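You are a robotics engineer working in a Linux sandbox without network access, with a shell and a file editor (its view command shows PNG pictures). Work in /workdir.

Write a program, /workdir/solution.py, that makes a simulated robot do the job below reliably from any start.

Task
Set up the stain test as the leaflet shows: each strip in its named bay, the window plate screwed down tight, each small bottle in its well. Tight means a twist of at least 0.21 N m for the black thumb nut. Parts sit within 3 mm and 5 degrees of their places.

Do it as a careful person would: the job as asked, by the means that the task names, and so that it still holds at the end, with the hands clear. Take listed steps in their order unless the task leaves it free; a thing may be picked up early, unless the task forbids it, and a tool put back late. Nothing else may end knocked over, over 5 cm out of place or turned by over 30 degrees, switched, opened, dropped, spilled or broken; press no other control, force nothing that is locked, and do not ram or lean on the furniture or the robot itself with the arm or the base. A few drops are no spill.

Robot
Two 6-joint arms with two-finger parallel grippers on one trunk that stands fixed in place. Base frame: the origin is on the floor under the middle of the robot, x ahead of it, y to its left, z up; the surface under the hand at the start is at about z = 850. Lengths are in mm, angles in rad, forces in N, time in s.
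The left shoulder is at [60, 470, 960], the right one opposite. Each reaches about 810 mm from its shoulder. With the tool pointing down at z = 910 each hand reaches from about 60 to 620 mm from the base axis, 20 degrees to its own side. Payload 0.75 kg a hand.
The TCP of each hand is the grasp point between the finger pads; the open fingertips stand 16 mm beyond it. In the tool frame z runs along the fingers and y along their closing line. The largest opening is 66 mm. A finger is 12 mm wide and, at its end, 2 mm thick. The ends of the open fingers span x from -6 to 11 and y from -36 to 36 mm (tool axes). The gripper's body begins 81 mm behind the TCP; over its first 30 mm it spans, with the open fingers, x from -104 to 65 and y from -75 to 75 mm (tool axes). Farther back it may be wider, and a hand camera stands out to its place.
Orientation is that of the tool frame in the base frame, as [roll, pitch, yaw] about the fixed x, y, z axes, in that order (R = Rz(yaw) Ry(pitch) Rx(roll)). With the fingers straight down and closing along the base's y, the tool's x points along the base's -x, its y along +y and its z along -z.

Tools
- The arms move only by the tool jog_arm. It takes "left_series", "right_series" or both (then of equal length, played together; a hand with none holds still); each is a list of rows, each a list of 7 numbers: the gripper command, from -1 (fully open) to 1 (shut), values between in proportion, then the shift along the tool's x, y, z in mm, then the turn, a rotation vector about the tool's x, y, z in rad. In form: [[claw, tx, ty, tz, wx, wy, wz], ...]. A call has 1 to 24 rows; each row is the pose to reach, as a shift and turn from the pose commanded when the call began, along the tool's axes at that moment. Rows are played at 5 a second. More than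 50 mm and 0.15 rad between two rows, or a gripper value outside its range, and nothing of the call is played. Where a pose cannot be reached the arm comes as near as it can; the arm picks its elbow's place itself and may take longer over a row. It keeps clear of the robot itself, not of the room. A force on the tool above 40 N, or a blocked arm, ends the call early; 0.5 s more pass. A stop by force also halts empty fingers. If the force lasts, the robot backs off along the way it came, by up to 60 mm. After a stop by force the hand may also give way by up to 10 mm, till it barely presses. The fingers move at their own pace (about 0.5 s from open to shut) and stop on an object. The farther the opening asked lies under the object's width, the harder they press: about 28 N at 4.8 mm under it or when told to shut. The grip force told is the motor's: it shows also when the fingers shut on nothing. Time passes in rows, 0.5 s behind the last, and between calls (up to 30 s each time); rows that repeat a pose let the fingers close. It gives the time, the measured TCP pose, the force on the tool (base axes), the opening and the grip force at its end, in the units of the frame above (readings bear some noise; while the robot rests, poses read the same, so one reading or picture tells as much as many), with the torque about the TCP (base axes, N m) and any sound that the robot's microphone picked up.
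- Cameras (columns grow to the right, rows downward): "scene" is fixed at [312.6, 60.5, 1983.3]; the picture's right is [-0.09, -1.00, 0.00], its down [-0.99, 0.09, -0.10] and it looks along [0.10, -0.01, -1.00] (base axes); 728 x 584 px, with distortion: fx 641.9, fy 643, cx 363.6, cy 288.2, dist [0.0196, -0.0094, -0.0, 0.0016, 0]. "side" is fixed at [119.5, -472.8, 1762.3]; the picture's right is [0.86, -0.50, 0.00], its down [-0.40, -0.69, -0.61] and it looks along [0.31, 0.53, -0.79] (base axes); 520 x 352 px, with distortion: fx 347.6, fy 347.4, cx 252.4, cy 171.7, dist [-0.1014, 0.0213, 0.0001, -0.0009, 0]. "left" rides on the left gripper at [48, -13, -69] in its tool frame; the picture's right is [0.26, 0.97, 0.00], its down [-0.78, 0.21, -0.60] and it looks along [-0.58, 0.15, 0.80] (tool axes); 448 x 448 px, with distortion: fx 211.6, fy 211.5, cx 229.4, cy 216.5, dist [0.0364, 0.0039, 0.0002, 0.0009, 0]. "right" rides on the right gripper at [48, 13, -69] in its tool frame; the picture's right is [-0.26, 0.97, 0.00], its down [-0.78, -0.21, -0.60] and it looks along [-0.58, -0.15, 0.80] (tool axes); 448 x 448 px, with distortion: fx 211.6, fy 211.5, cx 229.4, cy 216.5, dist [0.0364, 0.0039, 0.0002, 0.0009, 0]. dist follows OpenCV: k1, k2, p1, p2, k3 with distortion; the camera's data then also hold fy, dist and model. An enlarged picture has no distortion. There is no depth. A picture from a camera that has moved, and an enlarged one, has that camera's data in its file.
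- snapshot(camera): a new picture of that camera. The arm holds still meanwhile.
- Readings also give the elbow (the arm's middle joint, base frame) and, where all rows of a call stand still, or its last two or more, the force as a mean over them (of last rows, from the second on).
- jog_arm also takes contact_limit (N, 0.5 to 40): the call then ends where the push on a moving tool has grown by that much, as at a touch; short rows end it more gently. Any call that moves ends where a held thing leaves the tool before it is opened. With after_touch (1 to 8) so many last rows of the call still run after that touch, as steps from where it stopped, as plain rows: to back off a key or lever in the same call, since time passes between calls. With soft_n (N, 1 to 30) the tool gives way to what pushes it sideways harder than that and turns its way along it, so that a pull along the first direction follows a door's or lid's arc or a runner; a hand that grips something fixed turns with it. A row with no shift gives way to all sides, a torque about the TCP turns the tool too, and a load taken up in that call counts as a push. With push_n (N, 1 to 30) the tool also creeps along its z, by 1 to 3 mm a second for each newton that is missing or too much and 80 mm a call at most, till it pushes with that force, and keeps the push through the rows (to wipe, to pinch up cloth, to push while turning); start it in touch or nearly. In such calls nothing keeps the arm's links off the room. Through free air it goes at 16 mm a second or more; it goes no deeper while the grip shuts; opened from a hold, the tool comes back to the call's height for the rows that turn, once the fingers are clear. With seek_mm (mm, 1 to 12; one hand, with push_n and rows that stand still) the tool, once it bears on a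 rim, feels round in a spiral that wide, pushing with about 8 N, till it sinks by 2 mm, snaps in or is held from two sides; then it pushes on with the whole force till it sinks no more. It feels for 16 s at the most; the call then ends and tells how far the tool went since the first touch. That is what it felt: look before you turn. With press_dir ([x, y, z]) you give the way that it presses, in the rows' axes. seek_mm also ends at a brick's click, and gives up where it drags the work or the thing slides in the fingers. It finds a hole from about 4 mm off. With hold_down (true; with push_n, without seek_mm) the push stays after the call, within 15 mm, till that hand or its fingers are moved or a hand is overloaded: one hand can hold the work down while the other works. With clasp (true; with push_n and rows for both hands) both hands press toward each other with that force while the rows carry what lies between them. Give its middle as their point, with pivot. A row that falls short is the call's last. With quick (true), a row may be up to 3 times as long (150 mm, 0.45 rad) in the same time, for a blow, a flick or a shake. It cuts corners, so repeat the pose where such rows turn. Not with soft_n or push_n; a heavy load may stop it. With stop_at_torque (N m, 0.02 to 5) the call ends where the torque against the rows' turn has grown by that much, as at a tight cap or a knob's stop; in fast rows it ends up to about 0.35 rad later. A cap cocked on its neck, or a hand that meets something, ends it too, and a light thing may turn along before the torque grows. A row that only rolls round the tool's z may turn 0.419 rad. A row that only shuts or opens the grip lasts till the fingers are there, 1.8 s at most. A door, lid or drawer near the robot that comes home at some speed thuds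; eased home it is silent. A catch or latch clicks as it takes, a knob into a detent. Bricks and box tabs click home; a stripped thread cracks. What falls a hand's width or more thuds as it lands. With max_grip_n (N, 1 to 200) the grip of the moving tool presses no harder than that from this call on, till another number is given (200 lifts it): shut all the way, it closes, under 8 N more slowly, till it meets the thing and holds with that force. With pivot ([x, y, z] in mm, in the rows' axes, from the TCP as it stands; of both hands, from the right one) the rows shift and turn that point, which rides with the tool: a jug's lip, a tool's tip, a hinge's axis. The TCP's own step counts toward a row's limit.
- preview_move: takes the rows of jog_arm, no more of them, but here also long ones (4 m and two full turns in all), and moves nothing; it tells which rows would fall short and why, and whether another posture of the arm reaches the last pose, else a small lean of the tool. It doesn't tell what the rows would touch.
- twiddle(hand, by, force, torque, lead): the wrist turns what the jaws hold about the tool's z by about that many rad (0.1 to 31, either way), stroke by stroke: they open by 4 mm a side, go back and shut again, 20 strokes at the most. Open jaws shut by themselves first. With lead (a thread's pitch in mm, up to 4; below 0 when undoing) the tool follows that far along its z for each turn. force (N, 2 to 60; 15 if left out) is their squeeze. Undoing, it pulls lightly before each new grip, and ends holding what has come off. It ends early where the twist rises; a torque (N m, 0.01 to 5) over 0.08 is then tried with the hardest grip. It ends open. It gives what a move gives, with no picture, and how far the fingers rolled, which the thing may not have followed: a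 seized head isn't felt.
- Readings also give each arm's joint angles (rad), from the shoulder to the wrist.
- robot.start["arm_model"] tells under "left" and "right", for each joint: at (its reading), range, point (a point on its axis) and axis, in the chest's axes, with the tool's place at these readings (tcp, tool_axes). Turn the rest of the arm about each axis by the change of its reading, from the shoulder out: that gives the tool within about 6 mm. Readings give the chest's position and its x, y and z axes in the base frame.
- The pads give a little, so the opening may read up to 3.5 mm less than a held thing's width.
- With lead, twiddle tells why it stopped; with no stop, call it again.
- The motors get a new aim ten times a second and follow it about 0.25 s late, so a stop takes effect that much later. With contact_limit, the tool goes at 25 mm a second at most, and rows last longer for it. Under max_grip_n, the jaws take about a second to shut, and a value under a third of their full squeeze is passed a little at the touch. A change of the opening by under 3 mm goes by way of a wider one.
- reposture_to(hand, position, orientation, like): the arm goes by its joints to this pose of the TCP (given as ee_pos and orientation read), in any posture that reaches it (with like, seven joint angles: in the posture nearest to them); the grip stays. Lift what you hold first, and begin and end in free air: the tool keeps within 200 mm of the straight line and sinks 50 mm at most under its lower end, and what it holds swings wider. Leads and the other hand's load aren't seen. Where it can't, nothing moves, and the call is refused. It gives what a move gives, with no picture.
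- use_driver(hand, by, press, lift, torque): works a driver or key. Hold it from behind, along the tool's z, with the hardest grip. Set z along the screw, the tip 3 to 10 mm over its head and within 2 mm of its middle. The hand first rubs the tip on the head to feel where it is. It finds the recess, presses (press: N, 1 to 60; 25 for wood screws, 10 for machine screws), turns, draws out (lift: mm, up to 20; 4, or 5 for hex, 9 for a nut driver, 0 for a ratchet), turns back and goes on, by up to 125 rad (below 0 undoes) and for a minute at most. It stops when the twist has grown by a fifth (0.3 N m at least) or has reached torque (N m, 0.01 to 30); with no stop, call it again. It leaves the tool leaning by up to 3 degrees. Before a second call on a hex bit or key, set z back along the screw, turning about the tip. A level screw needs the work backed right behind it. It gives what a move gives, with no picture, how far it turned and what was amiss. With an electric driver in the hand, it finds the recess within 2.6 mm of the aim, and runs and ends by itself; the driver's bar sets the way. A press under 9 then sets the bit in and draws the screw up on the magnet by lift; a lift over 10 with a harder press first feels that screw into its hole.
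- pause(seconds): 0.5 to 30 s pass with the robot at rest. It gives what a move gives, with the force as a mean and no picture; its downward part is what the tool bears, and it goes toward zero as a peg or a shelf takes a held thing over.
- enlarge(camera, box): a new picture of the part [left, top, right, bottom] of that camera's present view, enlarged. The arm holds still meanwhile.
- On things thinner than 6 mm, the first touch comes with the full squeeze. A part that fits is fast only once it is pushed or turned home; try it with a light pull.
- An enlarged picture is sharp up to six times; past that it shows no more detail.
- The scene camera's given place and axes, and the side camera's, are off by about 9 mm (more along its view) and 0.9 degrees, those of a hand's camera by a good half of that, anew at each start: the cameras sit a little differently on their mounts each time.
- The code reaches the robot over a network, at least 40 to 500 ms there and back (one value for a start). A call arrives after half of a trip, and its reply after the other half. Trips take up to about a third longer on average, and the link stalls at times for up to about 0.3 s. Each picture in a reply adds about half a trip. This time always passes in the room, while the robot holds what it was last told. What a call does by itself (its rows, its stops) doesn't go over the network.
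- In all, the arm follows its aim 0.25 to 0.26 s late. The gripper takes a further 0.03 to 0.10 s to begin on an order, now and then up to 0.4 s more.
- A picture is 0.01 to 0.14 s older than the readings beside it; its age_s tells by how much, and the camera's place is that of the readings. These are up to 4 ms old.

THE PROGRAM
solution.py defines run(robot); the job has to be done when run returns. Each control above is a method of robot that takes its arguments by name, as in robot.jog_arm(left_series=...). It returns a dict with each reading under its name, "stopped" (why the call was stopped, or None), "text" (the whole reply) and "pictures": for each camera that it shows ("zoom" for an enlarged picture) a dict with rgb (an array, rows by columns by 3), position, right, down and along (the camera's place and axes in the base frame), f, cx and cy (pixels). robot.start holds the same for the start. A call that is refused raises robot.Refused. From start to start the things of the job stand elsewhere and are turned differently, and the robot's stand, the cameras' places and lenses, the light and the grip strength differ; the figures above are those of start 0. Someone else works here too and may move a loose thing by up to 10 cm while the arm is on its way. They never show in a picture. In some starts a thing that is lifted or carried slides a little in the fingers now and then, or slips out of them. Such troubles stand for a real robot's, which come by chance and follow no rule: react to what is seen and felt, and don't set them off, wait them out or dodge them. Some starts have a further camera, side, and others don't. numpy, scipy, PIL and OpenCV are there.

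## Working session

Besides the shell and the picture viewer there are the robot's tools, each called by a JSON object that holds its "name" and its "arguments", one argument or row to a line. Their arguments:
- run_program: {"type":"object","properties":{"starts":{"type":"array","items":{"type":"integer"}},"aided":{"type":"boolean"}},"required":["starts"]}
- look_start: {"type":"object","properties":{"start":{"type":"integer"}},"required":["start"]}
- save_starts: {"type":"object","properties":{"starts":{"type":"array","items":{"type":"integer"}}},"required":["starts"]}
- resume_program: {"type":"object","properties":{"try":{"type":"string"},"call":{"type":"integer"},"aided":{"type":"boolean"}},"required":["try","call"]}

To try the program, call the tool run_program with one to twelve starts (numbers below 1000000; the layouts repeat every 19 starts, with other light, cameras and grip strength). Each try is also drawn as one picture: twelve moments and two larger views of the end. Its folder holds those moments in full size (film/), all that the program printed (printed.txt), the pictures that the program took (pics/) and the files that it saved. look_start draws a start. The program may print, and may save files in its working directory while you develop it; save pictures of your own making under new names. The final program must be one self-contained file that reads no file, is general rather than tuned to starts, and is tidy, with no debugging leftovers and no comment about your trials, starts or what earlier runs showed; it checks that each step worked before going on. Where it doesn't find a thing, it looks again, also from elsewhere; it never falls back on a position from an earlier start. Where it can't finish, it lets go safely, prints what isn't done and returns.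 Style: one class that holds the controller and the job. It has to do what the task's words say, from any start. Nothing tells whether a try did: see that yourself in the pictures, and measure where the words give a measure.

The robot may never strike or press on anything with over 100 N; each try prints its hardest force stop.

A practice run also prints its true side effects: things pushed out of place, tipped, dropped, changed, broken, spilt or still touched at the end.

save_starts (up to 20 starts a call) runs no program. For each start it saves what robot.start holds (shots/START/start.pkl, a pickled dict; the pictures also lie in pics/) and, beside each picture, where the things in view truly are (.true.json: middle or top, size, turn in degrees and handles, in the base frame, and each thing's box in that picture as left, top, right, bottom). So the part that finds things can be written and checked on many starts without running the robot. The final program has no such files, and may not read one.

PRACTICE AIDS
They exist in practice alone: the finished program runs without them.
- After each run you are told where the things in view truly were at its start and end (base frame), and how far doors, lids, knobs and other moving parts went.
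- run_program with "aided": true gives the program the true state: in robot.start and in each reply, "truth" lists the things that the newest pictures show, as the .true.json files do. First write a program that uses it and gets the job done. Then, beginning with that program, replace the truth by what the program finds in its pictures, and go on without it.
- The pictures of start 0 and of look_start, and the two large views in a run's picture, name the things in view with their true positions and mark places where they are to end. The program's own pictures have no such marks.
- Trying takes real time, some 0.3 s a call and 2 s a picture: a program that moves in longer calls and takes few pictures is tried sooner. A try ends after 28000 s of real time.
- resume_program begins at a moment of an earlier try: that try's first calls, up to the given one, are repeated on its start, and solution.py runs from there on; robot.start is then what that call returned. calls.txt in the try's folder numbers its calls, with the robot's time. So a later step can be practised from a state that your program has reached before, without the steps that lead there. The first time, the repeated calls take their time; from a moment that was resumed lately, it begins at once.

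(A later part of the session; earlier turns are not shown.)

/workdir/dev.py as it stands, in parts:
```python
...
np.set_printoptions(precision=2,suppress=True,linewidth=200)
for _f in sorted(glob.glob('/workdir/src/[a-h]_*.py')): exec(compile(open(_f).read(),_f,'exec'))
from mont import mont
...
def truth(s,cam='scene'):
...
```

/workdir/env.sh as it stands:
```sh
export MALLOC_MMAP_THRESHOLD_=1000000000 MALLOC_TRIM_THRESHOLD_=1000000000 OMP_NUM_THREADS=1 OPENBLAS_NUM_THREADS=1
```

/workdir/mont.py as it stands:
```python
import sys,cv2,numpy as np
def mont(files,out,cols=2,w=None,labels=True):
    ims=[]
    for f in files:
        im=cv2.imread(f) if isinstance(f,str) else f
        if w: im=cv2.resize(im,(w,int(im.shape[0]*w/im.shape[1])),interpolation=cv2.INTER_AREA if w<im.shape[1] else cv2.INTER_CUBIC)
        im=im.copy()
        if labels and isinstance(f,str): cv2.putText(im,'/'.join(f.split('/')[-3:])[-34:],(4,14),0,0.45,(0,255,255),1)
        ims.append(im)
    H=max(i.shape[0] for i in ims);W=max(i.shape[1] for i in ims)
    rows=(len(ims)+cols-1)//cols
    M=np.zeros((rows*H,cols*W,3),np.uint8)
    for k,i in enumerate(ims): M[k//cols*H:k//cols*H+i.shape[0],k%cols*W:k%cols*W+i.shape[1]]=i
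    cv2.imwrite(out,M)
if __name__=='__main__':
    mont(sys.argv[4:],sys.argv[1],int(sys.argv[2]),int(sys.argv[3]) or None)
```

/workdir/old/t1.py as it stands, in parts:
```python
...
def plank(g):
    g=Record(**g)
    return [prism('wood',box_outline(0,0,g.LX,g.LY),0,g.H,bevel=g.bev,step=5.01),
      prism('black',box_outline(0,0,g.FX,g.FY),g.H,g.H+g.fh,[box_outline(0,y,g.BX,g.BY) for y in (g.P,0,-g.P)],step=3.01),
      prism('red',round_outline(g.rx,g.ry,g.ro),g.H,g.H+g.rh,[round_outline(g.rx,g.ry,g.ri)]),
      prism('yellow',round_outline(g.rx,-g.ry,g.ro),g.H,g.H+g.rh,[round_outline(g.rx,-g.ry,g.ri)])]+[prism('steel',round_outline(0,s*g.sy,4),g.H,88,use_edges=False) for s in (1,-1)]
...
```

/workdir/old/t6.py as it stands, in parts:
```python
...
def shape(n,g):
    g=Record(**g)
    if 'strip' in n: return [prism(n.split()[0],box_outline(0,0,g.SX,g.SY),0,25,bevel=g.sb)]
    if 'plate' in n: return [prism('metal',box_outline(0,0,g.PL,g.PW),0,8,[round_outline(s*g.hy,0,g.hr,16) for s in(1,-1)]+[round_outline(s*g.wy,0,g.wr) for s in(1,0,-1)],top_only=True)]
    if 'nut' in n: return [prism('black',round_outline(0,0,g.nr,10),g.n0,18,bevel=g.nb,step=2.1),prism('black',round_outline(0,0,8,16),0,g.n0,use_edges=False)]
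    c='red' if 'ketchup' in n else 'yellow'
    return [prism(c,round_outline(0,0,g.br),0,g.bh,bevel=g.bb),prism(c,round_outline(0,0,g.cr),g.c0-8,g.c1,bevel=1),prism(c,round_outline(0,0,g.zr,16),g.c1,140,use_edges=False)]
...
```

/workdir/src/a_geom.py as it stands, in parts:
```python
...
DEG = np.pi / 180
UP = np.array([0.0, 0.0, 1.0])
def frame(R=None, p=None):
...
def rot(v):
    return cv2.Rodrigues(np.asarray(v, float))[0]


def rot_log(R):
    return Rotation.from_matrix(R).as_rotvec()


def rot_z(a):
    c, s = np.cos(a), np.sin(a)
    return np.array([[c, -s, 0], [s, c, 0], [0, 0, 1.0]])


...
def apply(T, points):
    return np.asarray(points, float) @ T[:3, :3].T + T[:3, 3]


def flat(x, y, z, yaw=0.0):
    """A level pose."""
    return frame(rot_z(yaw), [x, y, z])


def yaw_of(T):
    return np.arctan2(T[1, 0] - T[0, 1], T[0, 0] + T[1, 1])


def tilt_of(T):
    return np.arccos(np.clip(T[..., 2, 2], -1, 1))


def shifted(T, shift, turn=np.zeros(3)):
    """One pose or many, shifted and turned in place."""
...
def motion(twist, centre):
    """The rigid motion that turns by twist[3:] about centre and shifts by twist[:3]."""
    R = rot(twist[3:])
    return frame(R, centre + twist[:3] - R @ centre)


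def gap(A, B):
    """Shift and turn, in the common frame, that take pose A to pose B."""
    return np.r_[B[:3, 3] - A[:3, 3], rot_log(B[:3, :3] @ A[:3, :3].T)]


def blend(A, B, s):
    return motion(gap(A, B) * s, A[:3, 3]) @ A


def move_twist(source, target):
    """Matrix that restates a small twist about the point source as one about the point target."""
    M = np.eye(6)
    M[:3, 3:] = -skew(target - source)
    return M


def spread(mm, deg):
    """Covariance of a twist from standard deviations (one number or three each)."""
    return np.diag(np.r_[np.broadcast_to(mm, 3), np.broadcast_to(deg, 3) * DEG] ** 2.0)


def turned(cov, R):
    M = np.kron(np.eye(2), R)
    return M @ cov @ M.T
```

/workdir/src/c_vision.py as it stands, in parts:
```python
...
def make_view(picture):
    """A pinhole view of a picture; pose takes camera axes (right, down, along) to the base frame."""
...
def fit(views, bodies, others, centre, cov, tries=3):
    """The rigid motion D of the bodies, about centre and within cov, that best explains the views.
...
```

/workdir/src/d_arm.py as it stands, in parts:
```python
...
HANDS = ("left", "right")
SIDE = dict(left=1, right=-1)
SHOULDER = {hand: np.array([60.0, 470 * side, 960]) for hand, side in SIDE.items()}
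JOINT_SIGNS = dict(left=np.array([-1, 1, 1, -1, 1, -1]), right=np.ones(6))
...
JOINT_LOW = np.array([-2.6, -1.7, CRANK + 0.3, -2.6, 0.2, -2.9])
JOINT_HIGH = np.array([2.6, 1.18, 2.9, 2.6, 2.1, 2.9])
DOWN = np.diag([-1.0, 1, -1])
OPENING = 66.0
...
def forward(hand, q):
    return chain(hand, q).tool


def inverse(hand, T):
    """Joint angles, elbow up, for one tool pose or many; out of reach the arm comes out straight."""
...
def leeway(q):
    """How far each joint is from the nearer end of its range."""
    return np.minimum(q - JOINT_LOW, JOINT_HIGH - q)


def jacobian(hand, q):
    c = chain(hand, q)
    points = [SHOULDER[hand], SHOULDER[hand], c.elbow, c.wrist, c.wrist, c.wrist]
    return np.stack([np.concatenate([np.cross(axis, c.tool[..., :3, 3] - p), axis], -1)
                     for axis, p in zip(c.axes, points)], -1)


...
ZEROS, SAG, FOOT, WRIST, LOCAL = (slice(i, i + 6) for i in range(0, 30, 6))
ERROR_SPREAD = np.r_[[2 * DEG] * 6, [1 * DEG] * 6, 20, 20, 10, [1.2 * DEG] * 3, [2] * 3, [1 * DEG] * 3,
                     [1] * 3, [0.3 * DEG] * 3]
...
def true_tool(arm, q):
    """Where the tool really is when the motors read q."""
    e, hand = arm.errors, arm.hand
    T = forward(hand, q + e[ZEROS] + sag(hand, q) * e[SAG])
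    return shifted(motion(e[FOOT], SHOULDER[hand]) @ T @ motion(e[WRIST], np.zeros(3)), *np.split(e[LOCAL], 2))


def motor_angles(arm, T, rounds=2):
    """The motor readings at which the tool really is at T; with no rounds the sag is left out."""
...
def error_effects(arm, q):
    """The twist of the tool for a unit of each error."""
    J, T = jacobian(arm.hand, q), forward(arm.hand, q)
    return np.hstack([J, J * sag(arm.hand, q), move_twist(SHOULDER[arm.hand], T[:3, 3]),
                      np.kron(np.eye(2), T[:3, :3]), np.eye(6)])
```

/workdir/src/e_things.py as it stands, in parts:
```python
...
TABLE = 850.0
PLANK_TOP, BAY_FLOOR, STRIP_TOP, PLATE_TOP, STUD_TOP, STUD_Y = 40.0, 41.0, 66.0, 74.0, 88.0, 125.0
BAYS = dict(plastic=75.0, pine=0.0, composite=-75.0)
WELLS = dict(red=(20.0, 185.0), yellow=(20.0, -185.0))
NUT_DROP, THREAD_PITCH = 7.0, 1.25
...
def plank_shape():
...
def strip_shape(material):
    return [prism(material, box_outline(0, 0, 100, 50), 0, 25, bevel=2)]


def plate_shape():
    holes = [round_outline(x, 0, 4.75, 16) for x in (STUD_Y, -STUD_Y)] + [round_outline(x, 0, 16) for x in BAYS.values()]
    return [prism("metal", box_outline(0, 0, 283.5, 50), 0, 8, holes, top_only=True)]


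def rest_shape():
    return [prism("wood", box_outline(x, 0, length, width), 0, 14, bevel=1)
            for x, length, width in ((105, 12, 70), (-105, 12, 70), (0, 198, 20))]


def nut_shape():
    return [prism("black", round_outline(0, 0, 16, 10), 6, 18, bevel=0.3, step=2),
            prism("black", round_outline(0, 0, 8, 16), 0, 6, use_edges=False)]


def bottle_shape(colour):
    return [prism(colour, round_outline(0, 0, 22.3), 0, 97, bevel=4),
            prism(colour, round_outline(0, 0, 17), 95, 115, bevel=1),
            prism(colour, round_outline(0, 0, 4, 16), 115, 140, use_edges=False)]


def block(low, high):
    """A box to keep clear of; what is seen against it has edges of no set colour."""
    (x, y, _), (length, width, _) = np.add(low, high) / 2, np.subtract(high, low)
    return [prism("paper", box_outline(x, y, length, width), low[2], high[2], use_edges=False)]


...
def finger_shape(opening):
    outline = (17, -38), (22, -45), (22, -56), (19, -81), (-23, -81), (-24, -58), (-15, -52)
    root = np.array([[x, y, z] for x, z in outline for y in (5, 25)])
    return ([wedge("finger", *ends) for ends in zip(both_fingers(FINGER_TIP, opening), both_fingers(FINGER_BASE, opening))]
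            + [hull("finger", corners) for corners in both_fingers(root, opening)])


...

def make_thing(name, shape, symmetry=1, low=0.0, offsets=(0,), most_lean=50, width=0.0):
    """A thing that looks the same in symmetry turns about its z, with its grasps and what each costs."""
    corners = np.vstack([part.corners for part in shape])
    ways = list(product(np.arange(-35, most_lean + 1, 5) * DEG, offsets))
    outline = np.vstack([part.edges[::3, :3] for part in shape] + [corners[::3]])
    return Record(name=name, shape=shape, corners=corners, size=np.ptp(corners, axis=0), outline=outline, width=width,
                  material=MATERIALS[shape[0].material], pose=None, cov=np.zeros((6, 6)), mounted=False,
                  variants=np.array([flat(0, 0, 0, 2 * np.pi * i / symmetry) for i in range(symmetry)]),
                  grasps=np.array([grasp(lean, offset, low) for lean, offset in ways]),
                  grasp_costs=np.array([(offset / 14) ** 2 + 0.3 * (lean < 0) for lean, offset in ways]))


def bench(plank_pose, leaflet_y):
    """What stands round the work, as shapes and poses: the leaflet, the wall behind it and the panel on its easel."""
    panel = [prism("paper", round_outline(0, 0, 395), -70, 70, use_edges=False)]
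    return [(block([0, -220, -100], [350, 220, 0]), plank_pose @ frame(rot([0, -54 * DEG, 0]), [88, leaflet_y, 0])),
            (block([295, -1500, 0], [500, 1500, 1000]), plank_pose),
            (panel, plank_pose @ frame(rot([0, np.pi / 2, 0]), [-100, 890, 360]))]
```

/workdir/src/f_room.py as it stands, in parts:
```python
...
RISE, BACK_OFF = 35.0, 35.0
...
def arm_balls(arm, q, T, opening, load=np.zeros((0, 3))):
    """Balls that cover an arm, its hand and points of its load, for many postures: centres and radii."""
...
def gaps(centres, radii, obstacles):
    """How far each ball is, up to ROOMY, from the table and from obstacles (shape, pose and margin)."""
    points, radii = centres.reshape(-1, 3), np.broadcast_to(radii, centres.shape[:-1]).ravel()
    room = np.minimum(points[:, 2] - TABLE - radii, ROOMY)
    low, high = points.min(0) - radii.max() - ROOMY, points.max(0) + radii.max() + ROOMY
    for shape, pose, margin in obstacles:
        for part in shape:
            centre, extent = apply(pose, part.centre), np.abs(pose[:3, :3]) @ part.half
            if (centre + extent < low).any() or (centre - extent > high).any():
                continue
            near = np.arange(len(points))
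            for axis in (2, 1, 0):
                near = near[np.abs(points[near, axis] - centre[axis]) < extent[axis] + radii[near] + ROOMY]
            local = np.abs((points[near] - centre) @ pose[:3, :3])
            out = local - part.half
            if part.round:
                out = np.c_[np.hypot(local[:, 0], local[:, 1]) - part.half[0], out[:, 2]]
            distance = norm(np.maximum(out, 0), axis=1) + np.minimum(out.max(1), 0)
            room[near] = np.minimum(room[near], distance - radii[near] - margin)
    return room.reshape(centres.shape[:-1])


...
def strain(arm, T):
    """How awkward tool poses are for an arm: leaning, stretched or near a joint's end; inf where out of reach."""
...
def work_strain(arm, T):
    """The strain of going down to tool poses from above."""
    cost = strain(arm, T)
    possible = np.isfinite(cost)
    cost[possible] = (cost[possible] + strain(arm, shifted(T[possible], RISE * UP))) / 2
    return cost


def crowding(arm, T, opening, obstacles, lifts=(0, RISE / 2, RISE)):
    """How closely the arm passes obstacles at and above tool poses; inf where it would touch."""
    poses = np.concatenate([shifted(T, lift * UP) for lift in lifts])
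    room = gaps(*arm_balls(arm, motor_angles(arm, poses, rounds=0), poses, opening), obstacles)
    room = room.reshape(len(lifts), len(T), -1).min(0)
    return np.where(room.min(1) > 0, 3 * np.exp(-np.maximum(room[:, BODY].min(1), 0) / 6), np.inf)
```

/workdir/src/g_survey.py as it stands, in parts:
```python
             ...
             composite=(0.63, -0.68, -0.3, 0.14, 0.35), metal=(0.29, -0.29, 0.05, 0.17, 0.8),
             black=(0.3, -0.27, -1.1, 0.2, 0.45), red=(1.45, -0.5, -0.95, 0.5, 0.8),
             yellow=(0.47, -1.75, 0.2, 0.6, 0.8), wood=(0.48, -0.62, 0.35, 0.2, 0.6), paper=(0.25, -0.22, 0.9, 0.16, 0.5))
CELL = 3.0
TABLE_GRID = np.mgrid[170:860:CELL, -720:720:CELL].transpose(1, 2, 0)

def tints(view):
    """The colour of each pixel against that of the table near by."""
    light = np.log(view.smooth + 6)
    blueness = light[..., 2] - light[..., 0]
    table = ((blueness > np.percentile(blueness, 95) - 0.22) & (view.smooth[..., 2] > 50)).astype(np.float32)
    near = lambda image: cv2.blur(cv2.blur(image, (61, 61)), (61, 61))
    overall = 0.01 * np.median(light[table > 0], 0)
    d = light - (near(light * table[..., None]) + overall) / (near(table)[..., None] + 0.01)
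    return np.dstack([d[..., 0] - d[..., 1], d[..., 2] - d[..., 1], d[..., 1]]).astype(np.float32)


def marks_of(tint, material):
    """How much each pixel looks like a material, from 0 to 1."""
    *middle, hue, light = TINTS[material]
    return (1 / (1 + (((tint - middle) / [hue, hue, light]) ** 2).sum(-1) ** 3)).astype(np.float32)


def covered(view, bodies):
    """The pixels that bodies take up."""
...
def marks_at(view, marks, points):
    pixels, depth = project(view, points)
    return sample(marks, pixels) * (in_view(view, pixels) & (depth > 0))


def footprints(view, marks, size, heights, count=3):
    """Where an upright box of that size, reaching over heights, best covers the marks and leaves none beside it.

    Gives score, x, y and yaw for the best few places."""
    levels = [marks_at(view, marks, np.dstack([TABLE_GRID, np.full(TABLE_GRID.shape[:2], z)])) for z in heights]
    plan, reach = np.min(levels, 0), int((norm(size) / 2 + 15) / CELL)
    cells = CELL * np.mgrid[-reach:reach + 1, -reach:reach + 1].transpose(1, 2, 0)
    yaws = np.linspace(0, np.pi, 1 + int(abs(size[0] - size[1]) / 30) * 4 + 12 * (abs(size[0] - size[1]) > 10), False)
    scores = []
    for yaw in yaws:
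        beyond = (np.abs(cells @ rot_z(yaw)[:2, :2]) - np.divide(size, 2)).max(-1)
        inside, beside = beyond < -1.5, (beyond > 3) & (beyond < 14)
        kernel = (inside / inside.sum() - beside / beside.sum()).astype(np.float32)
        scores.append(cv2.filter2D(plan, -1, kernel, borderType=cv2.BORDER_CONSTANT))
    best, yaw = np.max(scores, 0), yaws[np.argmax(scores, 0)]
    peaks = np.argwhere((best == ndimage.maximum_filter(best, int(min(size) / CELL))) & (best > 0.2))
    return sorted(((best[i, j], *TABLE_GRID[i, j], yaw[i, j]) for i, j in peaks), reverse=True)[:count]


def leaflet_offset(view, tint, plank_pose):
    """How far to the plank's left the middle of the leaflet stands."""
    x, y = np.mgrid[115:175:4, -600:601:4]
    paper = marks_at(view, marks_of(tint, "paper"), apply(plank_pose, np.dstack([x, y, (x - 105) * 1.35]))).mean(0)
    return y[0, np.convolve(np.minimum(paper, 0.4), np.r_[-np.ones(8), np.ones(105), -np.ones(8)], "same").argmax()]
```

View /workdir/v/a.png

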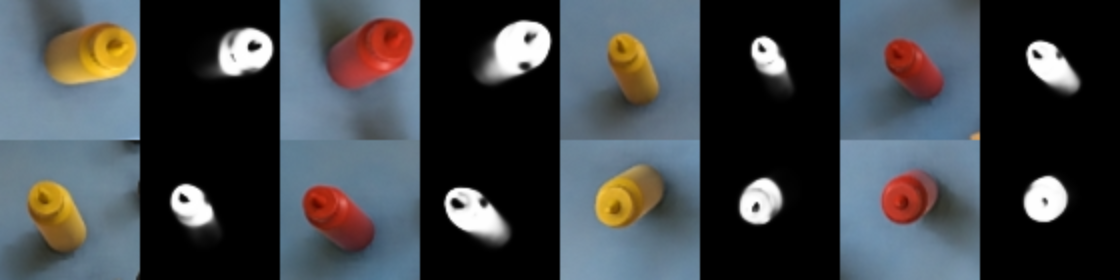

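```bash
cd /workdir; . ./env.sh; grep -h "STOP" runs/0*/log.txt | sort | uniq -c | sort -rn | head -5 | cut -c1-250; grep -h '^   |' runs/0*/log.txt | cut -c8-200 | sed 's/[0-9.]\+/N/g' | sort | uniq -c | sort -rn | head -8
python - <<'E'
p='src/g_survey.py'; s=open(p).read()
s=s.replace("red=(1.45, -0.5, -0.95, 0.5, 0.8)","red=(1.35, -0.48, -0.9, 0.55, 0.8)").replace("yellow=(0.47, -1.75, 0.2, 0.6, 0.8)","yellow=(0.5, -1.6, 0.05, 0.65, 0.8)")
s=s.replace('''def leaflet_offset''','''def bare_table(view, tint):
    """For each cell of the table's grid, how far the table is bare round it."""
    bare = (tint[..., 1] - tint[..., 0] > -0.3).astype(np.float32)
    return CELL * ndimage.distance_transform_edt(np.pad(marks_at(view, bare, table_grid(TABLE)) > 0.5, 1))[1:-1, 1:-1]


def leaflet_offset''')
s=s.replace('''    levels = [marks_at(view, marks, np.dstack([TABLE_GRID, np.full(TABLE_GRID.shape[:2], z)])) for z in heights]
    plan, reach = np.min(levels, 0), int((norm(size) / 2 + 15) / CELL)
''','''    plan, reach = np.min([marks_at(view, marks, table_grid(z)) for z in heights], 0), int((norm(size) / 2 + 15) / CELL)
''')
s=s.replace('''def tints(view):''','''def table_grid(z):
    return np.dstack([TABLE_GRID, np.full(TABLE_GRID.shape[:2], z)])


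def tints(view):''')
open(p,'w').write(s)
p='src/f_room.py'; s=open(p).read()
s=s.replace("extent = apply(pose, part.centre), np.abs(pose[:3, :3]) @ part.half","extent = apply(pose, part.centre), np.abs(pose[:3, :3]) @ part.half + margin")
open(p,'w').write(s)
p='src/e_things.py'; s=open(p).read()
s=s.replace('''def make_thing(name, shape, symmetry=1, low=0.0, offsets=(0,), most_lean=50, width=0.0):
    """A thing that looks the same in symmetry turns about its z, with its grasps and what each costs."""''','''def make_thing(name, shape, symmetry=1, low=0.0, offsets=(0,), most_lean=50):
    """A thing that looks the same in symmetry turns about its z, with its grasps and what each costs."""''')
s=s.replace("outline=outline, width=width,","outline=outline,")
s=s.replace("pose=None, cov=np.zeros((6, 6)), mounted=False,","pose=None, cov=None, place=None, mounted=False,\n                  width=np.ptp(corners[:, 1]),")
open(p,'w').write(s)
E
cat > src/h0_head.py <<'E'

# ---------------------------------------------------------------- the controller and the job

# For each joint: half the band in which friction holds it, the least step worth making, the size of a free step
# (rad), its stiffness (N mm a rad) and how far a radian of it moves the hand (mm).
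BAND = np.array([2.5, 19, 5, 1.5, 1.5, 1]) / 1000
SLACK = np.array([0.8, 2.5, 3, 1.5, 1.5, 2]) / 1000
EASE = np.array([10, 6, 8, 15, 15, 20]) / 1000
STIFFNESS = np.array([80, 100, 220, 12, 35, 10]) * 1000.0
LEVERS = np.array([650, 650, 500, 300, 300, 280])
PARKED = {hand: np.array([-1.6 * side, -0.47, 1.87, 0, 1.72, 0]) for hand, side in SIDE.items()}
EXTRA_CARRY = 7.0
ON_TABLE, STANDING = spread([3, 3, 0.3], [0.2, 0.2, 2]), spread([0.5, 0.5, 0.01], [0.01, 0.01, 0.15])


class Setback(Exception):
    """A step did not go as planned."""


class StainTest:
    def __init__(self, robot):
        self.robot, self.reading = robot, robot.start
        self.arms = [self.new_arm(hand) for hand in HANDS]
        self.plank, self.rest = make_thing("plank", plank_shape()), make_thing("plate rest", rest_shape())
        self.plate = make_thing("window plate", plate_shape(), 2, low=-2.5, offsets=(-12, 0, 12))
        self.strips = [make_thing(f"{material} strip", strip_shape(material), 2, 9, (-28, -14, 0, 14, 28)) for material in BAYS]
        self.nuts = [make_thing("thumb nut", nut_shape(), 10, low=5, most_lean=45) for _ in range(2)]
        self.bottles = [make_thing(f"{sauce} bottle", bottle_shape(colour), 24, low=58, most_lean=70)
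                        for sauce, colour in zip(("ketchup", "mustard"), WELLS)]
        self.loose = [self.plate, *self.bottles, *self.strips, *self.nuts]
        self.plate.place = flat(0, 0, STRIP_TOP, np.pi / 2)
        for strip, y in zip(self.strips, BAYS.values()):
            strip.place = flat(0, y, BAY_FLOOR)
        for bottle, at in zip(self.bottles, WELLS.values()):
            bottle.place = flat(*at, PLANK_TOP)
        self.bench, self.bare, self.camera_fixes = [], None, {}
        self.random = np.random.default_rng(0)

    def new_arm(self, hand):
        """What is known of an arm; the fingers in its first picture tell where its camera really sits."""
        q, view = self.joints(hand), make_view(self.reading["pictures"][hand])
        given = view.pose = inv(forward(hand, q)) @ view.pose
        fingers = finger_shape(self.reading[hand + "_gripper_width"])
        found = fit([view], [(fingers, np.eye(4))], [], given[:3, 3], spread(4.5, 0.35))
        return Record(hand=hand, errors=np.zeros(30), cov=np.diag(ERROR_SPREAD ** 2), seen_at=q, given_mount=given,
                      mount=inv(found.D) @ given, aim=forward(hand, q), bias=np.array([0, -20, -2, 0, 0, 0]) / 1000,
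                      grip=-1.0, load=None, in_hand=None)

    # ------------------------------------------------------------ readings

    def call(self, name, **arguments):
        try:
            reply = getattr(self.robot, name)(**arguments)
        except self.robot.Refused as refusal:
            raise Setback(f"the robot refused {name}: {refusal}") from None
        if "left_ee_pos" in reply:
            self.reading = reply
        return reply

    def joints(self, hand):
        return np.array(self.reading[hand + "_joint angles"])[[0, 1, 3, 4, 5, 6]] * JOINT_SIGNS[hand]

    def tool(self, arm):
        return true_tool(arm, self.joints(arm.hand))

    def opening(self, arm):
        return self.reading[arm.hand + "_gripper_width"]

    def lead(self, arm):
        """How far the joints' aims lie ahead of the joints."""
        return inverse(arm.hand, arm.aim) - self.joints(arm.hand)

    def holder(self, thing):
        return next((arm for arm in self.arms if arm.load is thing), None)

    def pose_of(self, thing):
        arm = self.holder(thing)
        return self.tool(arm) @ arm.in_hand if arm else thing.pose

    def known(self, *but):
        things = [self.plank, self.rest, *self.loose]
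        return [t for t in things if t.pose is not None and not any(t is other for other in but)]

E
cat > src/h1_move.py <<'E'
    # ------------------------------------------------------------ moving

    def send(self, arm, aims, hold=1, **options):
        """Plays the tool's aims as rows. Tells whether a stop on torque ended them; other stops are setbacks."""
        rows, last = [], arm.aim
        for aim in aims:
            step = gap(last, aim)
            n = int(max(norm(step[:3]) / 48, norm(step[3:]) / 0.145)) + 1
            rows += [blend(last, aim, (i + 1) / n) for i in range(n)]
            last = aim
        rows += [last] * hold
        while rows:
            count = 24 if len(rows) <= 24 else 20
            part, rows = rows[:count], rows[count:]
            series = [np.r_[arm.grip, T[:3, 3], rot_log(T[:3, :3])].tolist() for T in inv(arm.aim) @ part]
            stopped = self.call("jog_arm", **{arm.hand + "_series": series}, **options)["stopped"]
            arm.aim = forward(arm.hand, self.joints(arm.hand)) if stopped else part[-1]
            if stopped and "stop_at_torque" in options and "torque" in stopped:
                return True
            if stopped:
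                raise Setback(f"the {arm.hand} arm was stopped: {stopped}")
        return False

    def anchor(self, arm):
        """Sets the arm's aim anew where it stands, so that the program and the robot agree on it."""
        aim = forward(arm.hand, self.joints(arm.hand) + arm.bias)
        self.call("reposture_to", hand=arm.hand, position=aim[:3, 3].tolist(),
                  orientation=Rotation.from_matrix(aim[:3, :3]).as_euler("xyz").tolist(),
                  like=list(self.reading[arm.hand + "_joint angles"]))
        arm.aim = aim

    def grip(self, arm, opening, **options):
        arm.grip = float(np.clip(1 - 2 * opening / OPENING, -1, 1))
        self.send(arm, [], hold=3, **options)

    def swing(self, arm, postures):
        """Goes by the joints through postures."""
        aims, last, q = [], inverse(arm.hand, arm.aim), self.joints(arm.hand)
        for posture in postures:
            goal = posture + arm.bias + BAND * np.sign(posture - q)
            n = int(np.abs((goal - last) * LEVERS).max() / 38) + 1
            aims += list(forward(arm.hand, np.linspace(last, goal, n + 1)[[*range(1, n + 1), n]]))
            last, q = goal, posture
        self.send(arm, aims)
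        if np.abs(self.lead(arm) - arm.bias).max() > 0.08:
            raise Setback(f"the {arm.hand} arm did not get where it was sent")

    def line(self, arm, *poses, step=8, push=None, **options):
        """Goes straight through poses, each joint's aim leading it by its friction; with push, bearing with that force."""
        last = q = self.joints(arm.hand)
        lead, aims, start = self.lead(arm) if push is None else arm.bias, [], self.tool(arm)
        for T in poses:
            d = gap(start, T)
            n = int(max(norm(d[:3]), 200 * norm(d[3:])) / step) + 1
            for goal in motor_angles(arm, np.array([blend(start, T, (i + 1) / n) for i in range(n)])):
                if leeway(goal).min() < -0.1:
                    raise Setback(f"the {arm.hand} arm can't reach that far")
                moves = np.abs(goal - last) > SLACK
                lead, last = np.where(moves, arm.bias + BAND * np.sign(goal - last), lead), np.where(moves, goal, last)
                if push is None:
                    aims.append(last + lead)
                else:
                    lead[1], last = arm.bias[1] + BAND[1], goal
                    aims.append(last + lead + jacobian(arm.hand, goal)[:3].T @ push / STIFFNESS)
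            start = T
        tight = self.send(arm, forward(arm.hand, np.array(aims)), **options)
        if push is None:
            self.learn(arm, lead, last != q)
        return tight

    def learn(self, arm, expected, moved):
        """Corrects each joint's bias from where it came to rest in free air."""
        lead, at_edge = self.lead(arm), np.abs(expected - arm.bias) > 0.95 * BAND
        bias = arm.bias + 0.7 * np.where(at_edge & moved, lead - expected, 0)
        arm.bias = np.clip(np.clip(bias, lead - 1.3 * BAND - 0.002, lead + 1.3 * BAND + 0.002), -0.06, 0.06)

    def settle(self, arm, T, mm=1.0, deg=0.5, tries=3, step=10):
        """Goes straight to T and trims the joints till the tool is that near it."""
        self.line(arm, T, step=step)
        scale = np.array([mm, mm, max(mm, 2), max(deg, 1) * DEG, max(deg, 1) * DEG, deg * DEG])
        for _ in range(tries):
            q, miss = self.joints(arm.hand), gap(self.tool(arm), T) / scale
            if np.abs(miss).max() < 1:
                break
            J = jacobian(arm.hand, q) / scale[:, None]
            change = np.linalg.solve(J.T @ J + np.diag(1 / EASE ** 2), J.T @ miss)
            moves, lead = np.abs(change) > SLACK, arm.bias + BAND * np.sign(change)
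            self.send(arm, [forward(arm.hand, q + np.where(moves, change + lead, self.lead(arm)))])
            self.learn(arm, lead, moves)

    def raised(self, arm, T, height):
        """The pose above T from which the shoulder alone brings the tool down to it."""
        q = motor_angles(arm, T)
        q[1] += height / jacobian(arm.hand, q)[2, 1]
        return true_tool(arm, q)

    def rise(self, arm, height=RISE):
        """Lifts the tool straight up, as far as the arm reaches."""
        T = self.tool(arm)
        up = shifted(T, height * UP)
        if leeway(motor_angles(arm, up)).min() < 0:
            up = self.raised(arm, T, height)
        lead = np.where(np.arange(6) == 1, arm.bias - BAND, self.lead(arm))
        self.send(arm, [forward(arm.hand, self.joints(arm.hand) + lead)])
        self.line(arm, up, step=12)

    def obstacles(self, arm, *but, margin=0.0):
        """What an arm has to keep clear of: shapes, poses and margins."""
        other = next(a for a in self.arms if a is not arm)
        centres, radii = arm_balls(other, self.joints(other.hand)[None], self.tool(other)[None], OPENING)
        bodies = self.bench + [(block((centres[0] - radii[:, None]).min(0), (centres[0] + radii[:, None]).max(0)), np.eye(4))]
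        bodies += [(block(at - [80, 80, 200], at + [80, 80, 40]), np.eye(4)) for at in SHOULDER.values()]
        return ([(shape, pose, margin) for shape, pose in bodies]
                + [(t.shape, t.pose, margin + (0 if t.mounted or t is self.plank else 3))
                   for t in self.known(arm.load, *but)])

    def detours(self, start, goal):
        """Ways between two postures, as lists of postures between them, the shorter ones first."""
        def lifted(q, by, scatter=0.0):
            q = q + by * np.array([0, -1.2, 0.5, 0, 0.7, 0]) + scatter * self.random.normal(size=6) * [1, 0.5, 1, 1, 1, 1]
            return np.clip(q, JOINT_LOW + 0.05, JOINT_HIGH - 0.05)

        yield []
        for by in (0.08, 0.16, 0.26, 0.4, 0.6):
            yield from ([lifted((start + goal) / 2, by)], [lifted(start, by)], [lifted(goal, by)],
                        [lifted(start, by), lifted(goal, by)])
        for by in np.linspace(0.1, 0.6, 80):
            yield [lifted(q, by * self.random.uniform(0.3, 1), by / 3) for q in (start, (start + goal) / 2, goal)]

    def travel(self, arm, goal):
        """Goes to a posture by a way on which the arm and its load keep their distance from everything."""
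        start, effects = self.joints(arm.hand), error_effects(arm, goal)[:3]
        doubt = 2 * np.sqrt(np.linalg.eigvalsh(effects @ arm.cov @ effects.T)[-1])
        obstacles = self.obstacles(arm, margin=max(0.0, doubt - 10))
        load = apply(arm.in_hand, arm.load.outline) if arm.load else np.zeros((0, 3))
        best, least = None, np.inf
        for between in self.detours(start, goal):
            way = [start, *between, goal]
            q = np.vstack([np.linspace(a, b, int(np.abs((b - a) * LEVERS).max() / 18) + 2) for a, b in zip(way, way[1:])])
            centres, radii = arm_balls(arm, q, true_tool(arm, q), self.opening(arm), load)
            room = gaps(centres, radii, obstacles)
            wanted = np.minimum(22, np.min([room[i] + 0.25 * norm(centres - centres[i], axis=-1) for i in (0, -1)], 0))
            short = (wanted - room).max()
            if short < least:
                best, least = way[1:], short
            if short < 2:
                break
        if least > 12:
            raise Setback(f"no clear way for the {arm.hand} arm")
        self.swing(arm, best)

    def park(self, arm):
        if np.abs(self.joints(arm.hand) - PARKED[arm.hand]).max() > 0.1:
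            self.travel(arm, PARKED[arm.hand])

E
cat > src/h2_see.py <<'E'
    # ------------------------------------------------------------ seeing

    def backdrop(self, *but):
        """The bodies that may hide a thing or lie behind it in a picture."""
        return ([(t.shape, self.pose_of(t)) for t in self.known(*but)] + self.bench[:2]
                + [(finger_shape(self.opening(arm)), self.tool(arm)) for arm in self.arms])

    def hand_view(self, arm):
        """A picture from the hand at rest. The arm's local errors grow unsure with the way gone since the last one."""
        for _ in range(4):
            view, q = make_view(self.call("snapshot", camera=arm.hand)["pictures"][arm.hand]), self.joints(arm.hand)
            if norm((forward(arm.hand, q) @ arm.given_mount - view.pose)[:3, 3]) < 1.2:
                break
            self.call("pause", seconds=0.6)
        keep, scale = np.exp(-np.abs((q - arm.seen_at) * LEVERS).sum() / 800), np.ones(30)
        scale[LOCAL], arm.seen_at = keep, q
        arm.errors, arm.cov = arm.errors * scale, arm.cov * np.outer(scale, scale)
        arm.cov[LOCAL, LOCAL] += np.diag(ERROR_SPREAD[LOCAL] ** 2) * (1.05 - keep ** 2)
        view.pose = self.tool(arm) @ arm.mount
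        return view

    def relocate(self, thing, pose):
        if thing is self.plank:
            for part in self.loose:
                if part.mounted:
                    part.pose = pose @ inv(thing.pose) @ part.pose
        thing.pose = pose

    def observe(self, arm, view, thing, cov):
        """Fits a thing in the hand's picture, and shares what is amiss between its pose and the arm's errors."""
        T, centre = self.tool(arm), thing.pose[:3, 3]
        J = move_twist(T[:3, 3], centre) @ error_effects(arm, self.joints(arm.hand))
        both = cov + J @ arm.cov @ J.T
        found = fit([view], [(thing.shape, thing.pose)], self.backdrop(thing), centre, both)
        if found.share < 0.55 or found.count < 15:
            return False
        gain, seen = arm.cov @ J.T @ inv(both), inv(found.D @ thing.pose) @ T
        arm.errors, arm.cov = arm.errors - gain @ found.twist, arm.cov - gain @ (both - found.cov) @ gain.T
        self.relocate(thing, motion(cov @ inv(both) @ found.twist, centre) @ thing.pose)
        arm.errors[LOCAL] += gap(self.tool(arm), thing.pose @ seen)
        view.pose = self.tool(arm) @ arm.mount
        return True

    def see_plank(self, arm):
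        view = self.hand_view(arm)
        if not any(self.observe(arm, view, self.plank, scale * STANDING) for scale in (1, 400)):
            raise Setback("the plank is not where it was")
        return view

    def see_load(self, arm, view):
        """Measures how the load lies between the pads, where it can only slide and pivot."""
        T = self.tool(arm)
        for slide, pivot in ((2, 3), (7, 12)):
            found = fit([view], [(arm.load.shape, T @ arm.in_hand)], self.backdrop(arm.load), T[:3, 3],
                        turned(spread([slide, 0.15, slide], [0.15, pivot, 0.15]), T[:3, :3]))
            if found.share > 0.6:
                arm.in_hand = inv(T) @ found.D @ T @ arm.in_hand
                return True
        return False

    def viewpoint(self, arm, target, distance, turn=0.0):
        """The easiest posture in which the hand's camera faces target from that far, the hand turned by about turn."""
        away = target - SHOULDER[arm.hand]
        ways = np.array(list(product(np.arange(-45, 46, 15), np.arange(-20, 31, 10)))) * DEG
        T = np.array([frame(rot_z(np.arctan2(away[1], away[0]) + yaw) @ rot([0, -lean, 0]) @ DOWN) for yaw, lean in ways])
        T = shifted(T, target - T[:, :3, :3] @ apply(arm.mount, [0, 0, distance]))
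        cost = strain(arm, T) + crowding(arm, T, OPENING, self.obstacles(arm, margin=distance / 10), [0])
        cost += ((ways[:, 0] - turn) / 0.3) ** 2
        if not np.isfinite(cost.min()):
            return self.viewpoint(arm, target, distance + 40, turn) if distance < 400 else None
        return motor_angles(arm, T[cost.argmin()])

    def calibrate(self, arm):
        """Learns an arm's errors from three looks at the plank."""
        for y, distance, turn in ((110, 320, 0), (60, 230, 0.6), (130, 190, -0.6)):
            posture = self.viewpoint(arm, apply(self.plank.pose, [0, SIDE[arm.hand] * y, PLANK_TOP]), distance, turn)
            if posture is None:
                raise Setback(f"the {arm.hand} hand can't get a view of the plank")
            self.travel(arm, posture)
            self.see_plank(arm)
        self.park(arm)

    def search(self, view, tint, thing, others):
        """The pose that best explains a thing's colour and outline in a view, or None."""
        marks, best, most = marks_of(tint, thing.material), None, 0.5
        if thing is self.plank:
            marks = np.max([marks, marks_of(tint, "red"), marks_of(tint, "yellow"), 0.6 * marks_of(tint, "black")], 0)
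        marks, part = marks * ~covered(view, others), thing.shape[0]
        z = TABLE + self.rest.size[2] * (thing is self.plate)
        cov = spread([6, 6, 15], [0.7, 0.7, 4]) if thing is self.plank else spread([5, 5, 0.1], [0.1, 0.1, 6])
        for score, x, y, yaw in footprints(view, marks, 2 * part.half[:2], z + part.centre[2] + [0, part.half[2]]):
            for pose in [flat(x, y, z, yaw + turn) for turn in ((0, np.pi) if thing is self.plank else (0,))]:
                found = fit([view], [(thing.shape, pose)], others, pose[:3, 3], cov, tries=2)
                if found.share > most:
                    best, most = found.D @ pose, found.share
            if most > 0.8:
                break
        return best

    def fixed_view(self, camera):
        """A picture from a fixed camera, and its tints. The plank tells the first time where the camera really sits."""
        view = make_view(self.call("snapshot", camera=camera)["pictures"][camera])
        view.pose, tint = self.camera_fixes.get(camera, np.eye(4)) @ view.pose, tints(view)
        if camera not in self.camera_fixes:
            seen = self.search(view, tint, self.plank, [])
            if seen is None:
                raise Setback(f"the {camera} camera does not show the plank")
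            if self.plank.pose is None:
                self.plank.pose = flat(*seen[:2, 3], TABLE, yaw_of(seen))
            self.camera_fixes[camera] = self.plank.pose @ inv(seen)
            view.pose = self.camera_fixes[camera] @ view.pose
        if not self.bench:
            self.bench = bench(self.plank.pose, leaflet_offset(view, tint, self.plank.pose))
        return view, tint

    def survey(self):
        """Parks the arms and finds every loose thing from above."""
        for arm in self.arms:
            self.park(arm)
        view, tint = self.fixed_view("scene")
        self.bare = bare_table(view, tint)
        others = self.bench[:1] + [(t.shape, t.pose) for t in self.known() if t.mounted or t is self.plank]
        for thing in self.loose:
            if thing is not self.plate and self.rest.pose is not None and not any(s is self.rest.shape for s, _ in others):
                others.append((self.rest.shape, self.rest.pose))
            if thing.mounted:
                continue
            thing.pose, thing.cov = self.search(view, tint, thing, others), ON_TABLE
            if thing.pose is None:
                raise Setback(f"the {thing.name} is not to be seen")
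            others.append((thing.shape, thing.pose))
            if thing is self.plate:
                self.rest.pose = shifted(thing.pose, [0, 0, -self.rest.size[2]])

E
cat > src/h3_plan.py <<'E'
    # ------------------------------------------------------------ planning carries

    def spots(self, thing):
        """Poses on the bare table, between the shoulders, at which a thing could change hands."""
        stride = 7
        cells = TABLE_GRID[::stride, ::stride][self.bare[::stride, ::stride] > thing.width / 2 + 8]
        cells = cells[np.max([norm(cells - at[:2], axis=1) for at in SHOULDER.values()], 0) < 760]
        yaws = np.arange(24 // len(thing.variants)) * 15 * DEG
        poses = np.array([flat(x, y, TABLE, yaw) for x, y in cells for yaw in yaws]).reshape(-1, 4, 4)
        points = thing.outline[:, :2] @ np.swapaxes(poses[:, :2, :2], 1, 2) + poses[:, None, :2, 3]
        room = ndimage.map_coordinates(self.bare, np.moveaxis((points - TABLE_GRID[0, 0]) / CELL, -1, 0), order=0)
        return poses[room.min(1) > 12]

    def finger_room(self, thing, pose):
        """How wide the fingers open for a thing at a pose: on the plank there is little room."""
        return min(OPENING, thing.width + (10 if pose[2, 3] > TABLE + 25 else 22))

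    def plan(self, thing, by_table=False):
        """The next carry toward a thing's place: the arm, the tool's pose on the thing, where it goes, and
        whether that is its place. Chains of carries by way of the table are weighed against a single one."""
        holder, goal = self.holder(thing), self.plank.pose @ thing.place
        grasps, grasp_costs = thing.grasps, thing.grasp_costs
        if holder:
            grasps, grasp_costs, starts = np.r_[grasps, [inv(holder.in_hand)]], np.r_[grasp_costs, 0], []
        else:
            rolls = [0, -8, 8, -15, 15] if any(thing is strip for strip in self.strips) else [0]
            starts = [(thing.pose @ motion(np.r_[0, 0, 0, roll * DEG, 0, 0], 12 * UP), (roll / 7) ** 2) for roll in rolls]
        poses = np.array([shifted(goal, 5 * UP * (thing is self.plate))] + [pose for pose, _ in starts])
        first_spot, count = len(poses), len(grasps)
        if by_table:
            poses = np.r_[poses, self.spots(thing)]
        ways = thing.variants[:, None] @ grasps
        costs = np.array([np.hstack([work_strain(arm, pose @ ways) + grasp_costs / 2 for arm in self.arms]) for pose in poses])
        costs[0] *= 1.5
        for i, (_, extra) in enumerate(starts):
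            costs[1 + i] += extra
        obstacles, checked = [self.obstacles(arm, thing) for arm in self.arms], set()

        def check(node):
            at = thing.pose if 0 < node < first_spot else poses[node]
            for i, arm in enumerate(self.arms):
                part = costs[node, :, i * count:(i + 1) * count]
                open_ways = np.isfinite(part)
                if open_ways.any():
                    part[open_ways] += crowding(arm, poses[node] @ ways[open_ways], self.finger_room(thing, at),
                                                obstacles[i] + [(thing.shape, at, 0)])
            checked.add(node)

        for node in range(first_spot):
            check(node)
        while True:
            best = costs.min(1)
            onward, usable = np.r_[0, np.full(len(poses) - 1, np.inf)], best.copy()
            if holder:
                usable[:, count - 1::count] = np.inf
            for _ in range(2):
                carry = (usable + onward[:, None]).min(0)
                onward[first_spot:] = (usable[first_spot:] + carry).min(1) + EXTRA_CARRY
            carry = (best + onward[:, None]).min(0)
            if holder:
                start, way = 0, self.arms.index(holder) * count + count - 1
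                total = carry[way]
            else:
                start, way = np.unravel_index((best[1:first_spot] + carry).argmin(), (len(starts), 2 * count))
                total = best[1 + start, way] + carry[way]
            if not by_table and total > EXTRA_CARRY + 6:
                return self.plan(thing, True)
            if not np.isfinite(total):
                raise Setback(f"no arm can bring the {thing.name} to its place")
            chain_of_nodes = [(best[:, way] + onward).argmin()]
            while chain_of_nodes[-1] != 0 and len(chain_of_nodes) < 4:
                following = (usable[chain_of_nodes[-1]] + (usable + onward[:, None]).min(0)).argmin()
                chain_of_nodes.append((usable[:, following] + onward).argmin())
            if checked.issuperset(chain_of_nodes):
                break
            for node in set(chain_of_nodes) - checked:
                check(node)
        end = chain_of_nodes[0]
        pick = None if holder else poses[1 + start] @ ways[costs[1 + start, :, way].argmin(), way % count]
        target = (poses[end] if end else goal) @ thing.variants[costs[end, :, way].argmin()]
        return Record(arm=self.arms[way // count], tool=pick, grasp=grasps[way % count], target=target, final=end == 0,
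                      cost=total, chain=[poses[n] for n in chain_of_nodes], checked=len(checked))

E
cat > fake.py <<'E'
from dev import *
class Fake:
    class Refused(Exception): pass
    def __init__(s,n): s.start=pickle.load(open(f'/workdir/shots/{n}/start.pkl','rb'))
def fake_job(s,ly=0):
    j=StainTest(Fake(s)); T=truth(s); j.reading=dict(j.reading)
    for a in j.arms:
        q=PARKED[a.hand]*JOINT_SIGNS[a.hand]; j.reading[a.hand+'_joint angles']=np.insert(q,2,0); a.cov*=.01
    j.plank.pose=T['plank']; j.rest.pose=T['rest']; j.plate.pose=T['plate']
    for t in j.strips+j.bottles: t.pose=T[t.material]
    for i,t in enumerate(j.nuts): t.pose=T['nut%d'%i]
    j.bench=bench(j.plank.pose,ly); return j
def fake_bare(j):
    G=table_grid(TABLE+45); ob=[(t.shape,shifted(t.pose,[0,0,45-5-t.pose[2,3]+TABLE-6*(t.name=='thumb nut')]),0) for t in j.known()]+[(j.bench[0][0],shifted(j.bench[0][1],[0,0,45]),0)]
    free=(gaps(G,np.zeros(1),ob)>3)&(G[...,0]>j.plank.pose[0,3]-230)&(G[...,0]<j.plank.pose[0,3]+290)
    j.bare=CELL*ndimage.distance_transform_edt(free)
E
cat > t2.py <<'E'
from fake import *
import sys
LY=[52,-16,72,80,-52,24,0,20,50,32,-16,-84,-20,-32,20,-108,12,-60,24]
for s in map(int,sys.argv[1:]):
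    j=fake_job(s,LY[s]); out=[]; t0=time.time()
    j.nuts.sort(key=lambda n:-n.pose[1,3])
    for n,y in zip(j.nuts,(STUD_Y,-STUD_Y)): n.place=flat(0,y,STUD_TOP-NUT_DROP)
    for t in j.strips+[j.plate]+j.nuts+j.bottles:
        fake_bare(j)
        try:
            p=j.plan(t); out.append('%s %s%d c%.0f l%.0f/%.0f k%d'%(t.name[:3],p.arm.hand[0],len(p.chain),p.cost,180-tilt_of(p.tool)/DEG,180-tilt_of(p.grasp)/DEG,p.checked))
        except Setback as e: out.append(t.name[:3]+' NONE')
        t.pose=j.plank.pose@t.place; t.mounted=True
    print(s,j.plank.pose[:2,3].astype(int),'|'.join(out),'%.0fs'%(time.time()-t0),flush=True)
E
python - <<'E'
s=open('dev.py').read()
s=s.replace("for _f in sorted(glob.glob('/workdir/src/[a-h]_*.py')): exec(compile(open(_f).read(),_f,'exec'))","os.system('cat /workdir/src/[a-h]*.py > /tmp/all_%d.py'%os.getpid()); _f='/tmp/all_%d.py'%os.getpid(); exec(compile(open(_f).read(),_f,'exec'))")
open('dev.py','w').write(s)
E
python t2.py 0 9
```

```text
      1   STOP stopped in row 17 (right hand): the torque grew by the amount asked; the commanded pose is now the measured one
      2 N N times; it has an f, cx and cy of its own
      1 N stopped in row N (right hand): the torque grew by the amount asked; the commanded pose is now the measured one
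      1  N times; it has an f, cx and cy of its own
0 [510  40] pla l1 c1 l15/15 k6|pin l1 c5 l30/30 k6|com l1 c16 l50/50 k6|win l1 c6 l35/35 k2|thu l1 c11 l45/45 k2|thu r1 c2 l20/20 k2|ket r2 c12 l20/20 k7|mus r1 c3 l20/20 k2 5s
9 [ 560 -110] pla l2 c27 l25/25 k7|pin l2 c23 l5/5 k7|com l2 c21 l0/0 k7|win r1 c7 l35/35 k2|thu r1 c10 l45/45 k2|thu NONE|ket r2 c16 l20/20 k6|mus r1 c3 l15/15 k2 4s
```

```bash
cd /workdir; . ./env.sh; (python t2.py 1 2 3 4 5 6 7 8 10 > /tmp/a.txt &  python t2.py 11 12 13 14 15 16 17 18 > /tmp/b.txt; wait); cat /tmp/a.txt /tmp/b.txt | sed 's/ k[0-9]*//g'; python - <<'E'
from dev import *
T=truth(9)
for k in T: print(k,T[k][:2,3],round(yaw_of(T[k])/DEG),end='; ')
E
```

```text
1 [510 -60] pla l1 c8 l35/35|pin NONE|com r1 c11 l45/45|win r1 c5 l30/30|thu r1 c11 l45/45|thu r1 c1 l10/10|ket r2 c13 l20/20|mus r1 c3 l15/15 5s
2 [510 -60] pla l1 c8 l35/35|pin l2 c12 l0/0|com l2 c11 l0/0|win r1 c5 l30/30|thu r1 c11 l45/45|thu r1 c0 l10/10|ket r2 c13 l15/15|mus r1 c3 l15/15 7s
3 [510  40] pla l1 c1 l15/15|pin l1 c5 l30/30|com l1 c16 l50/50|win l1 c6 l35/35|thu r2 c8 l15/15|thu r1 c3 l20/20|ket r2 c12 l20/20|mus r1 c3 l20/20 5s
4 [460 -60] pla l1 c7 l26/25|pin l2 c22 l36/35|com l2 c20 l41/40|win r1 c2 l20/20|thu r1 c8 l40/40|thu r1 c0 l0/0|ket r1 c15 l55/55|mus r1 c3 l15/15 5s
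5 [460 -60] pla l1 c5 l30/30|pin l2 c9 l0/0|com l2 c15 l21/20|win r1 c2 l20/20|thu r1 c8 l40/40|thu r1 c0 l10/10|ket r2 c12 l15/15|mus r1 c3 l15/15 11s
6 [460 -60] pla l1 c5 l30/30|pin l2 c10 l10/10|com l2 c9 l0/0|win r1 c2 l20/20|thu r1 c9 l40/40|thu r1 c0 l0/0|ket r2 c12 l15/15|mus r1 c3 l15/15 10s
7 [510  40] pla l1 c2 l15/15|pin l1 c5 l30/30|com l1 c17 l50/50|win l1 c6 l35/35|thu l1 c10 l45/45|thu r1 c2 l20/20|ket r2 c13 l25/25|mus r1 c3 l20/20 4s
8 [460 -10] pla l1 c2 l15/15|pin l1 c7 l30/30|com l2 c18 l35/35|win r1 c4 l30/30|thu l1 c9 l40/40|thu r1 c1 l5/5|ket r2 c14 l20/20|mus r1 c3 l15/15 5s
10 [510 -60] pla l1 c14 l36/35|pin l2 c19 l35/35|com l2 c15 l40/40|win r1 c5 l30/30|thu r1 c11 l45/45|thu r1 c0 l10/10|ket r2 c13 l15/15|mus r1 c3 l15/15 5s
11 [460 -10] pla l1 c2 l15/15|pin l1 c7 l35/35|com r1 c7 l35/35|win r1 c4 l30/30|thu r2 c8 l5/5|thu r1 c1 l0/0|ket r2 c12 l20/20|mus r1 c3 l15/15 12s
12 [460  40] pla l1 c1 l0/0|pin l1 c3 l20/20|com l1 c10 l35/35|win l1 c3 l20/20|thu r2 c8 l10/10|thu r1 c1 l15/15|ket l1 c12 l50/50|mus r1 c3 l15/15 4s
13 [460  40] pla l1 c1 l0/0|pin l1 c3 l20/20|com l1 c10 l35/35|win l1 c3 l25/25|thu r2 c7 l0/0|thu r1 c1 l15/15|ket r2 c12 l20/20|mus r1 c3 l15/15 7s
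14 [460 -10] pla l1 c1 l15/15|pin l1 c7 l35/35|com r1 c14 l50/50|win r1 c5 l30/30|thu r2 c8 l0/0|thu r1 c0 l5/5|ket r2 c12 l20/20|mus r1 c3 l15/15 8s
15 [460  90] pla l1 c1 l0/0|pin l1 c1 l10/10|com l1 c5 l25/25|win l1 c1 l10/10|thu r2 c7 l0/0|thu r1 c2 l20/20|ket r2 c12 l20/20|mus r1 c3 l15/15 17s
16 [510 -10] pla l1 c8 l26/25|pin l1 c12 l40/40|com l2 c16 l0/0|win r1 c9 l40/40|thu r2 c10 l10/10|thu r1 c4 l10/10|ket r2 c13 l15/15|mus r1 c3 l15/15 5s
17 [510 -10] pla l1 c4 l30/30|pin l1 c11 l40/40|com l2 c19 l40/40|win r1 c9 l40/40|thu r2 c9 l5/5|thu r1 c2 l15/15|ket r2 c12 l20/20|mus r1 c3 l15/15 5s
18 [510  40] pla l1 c1 l15/15|pin l1 c5 l30/30|com l1 c23 l50/50|win l1 c6 l35/35|thu l1 c11 l45/45|thu r1 c6 l35/35|ket r2 c12 l20/20|mus r1 c3 l20/20 4s
plastic [640. 206.] 3; pine [492. 272.] 51; composite [405.  95.] 162; plate [ 408. -125.] 95; red [ 521. -390.] -159; yellow [ 602. -495.] 169; nut0 [ 588. -427.] 65; nut1 [ 385. -349.] -175; rest [ 408. -125.] 95; plank [ 560. -110.] 0; 
```

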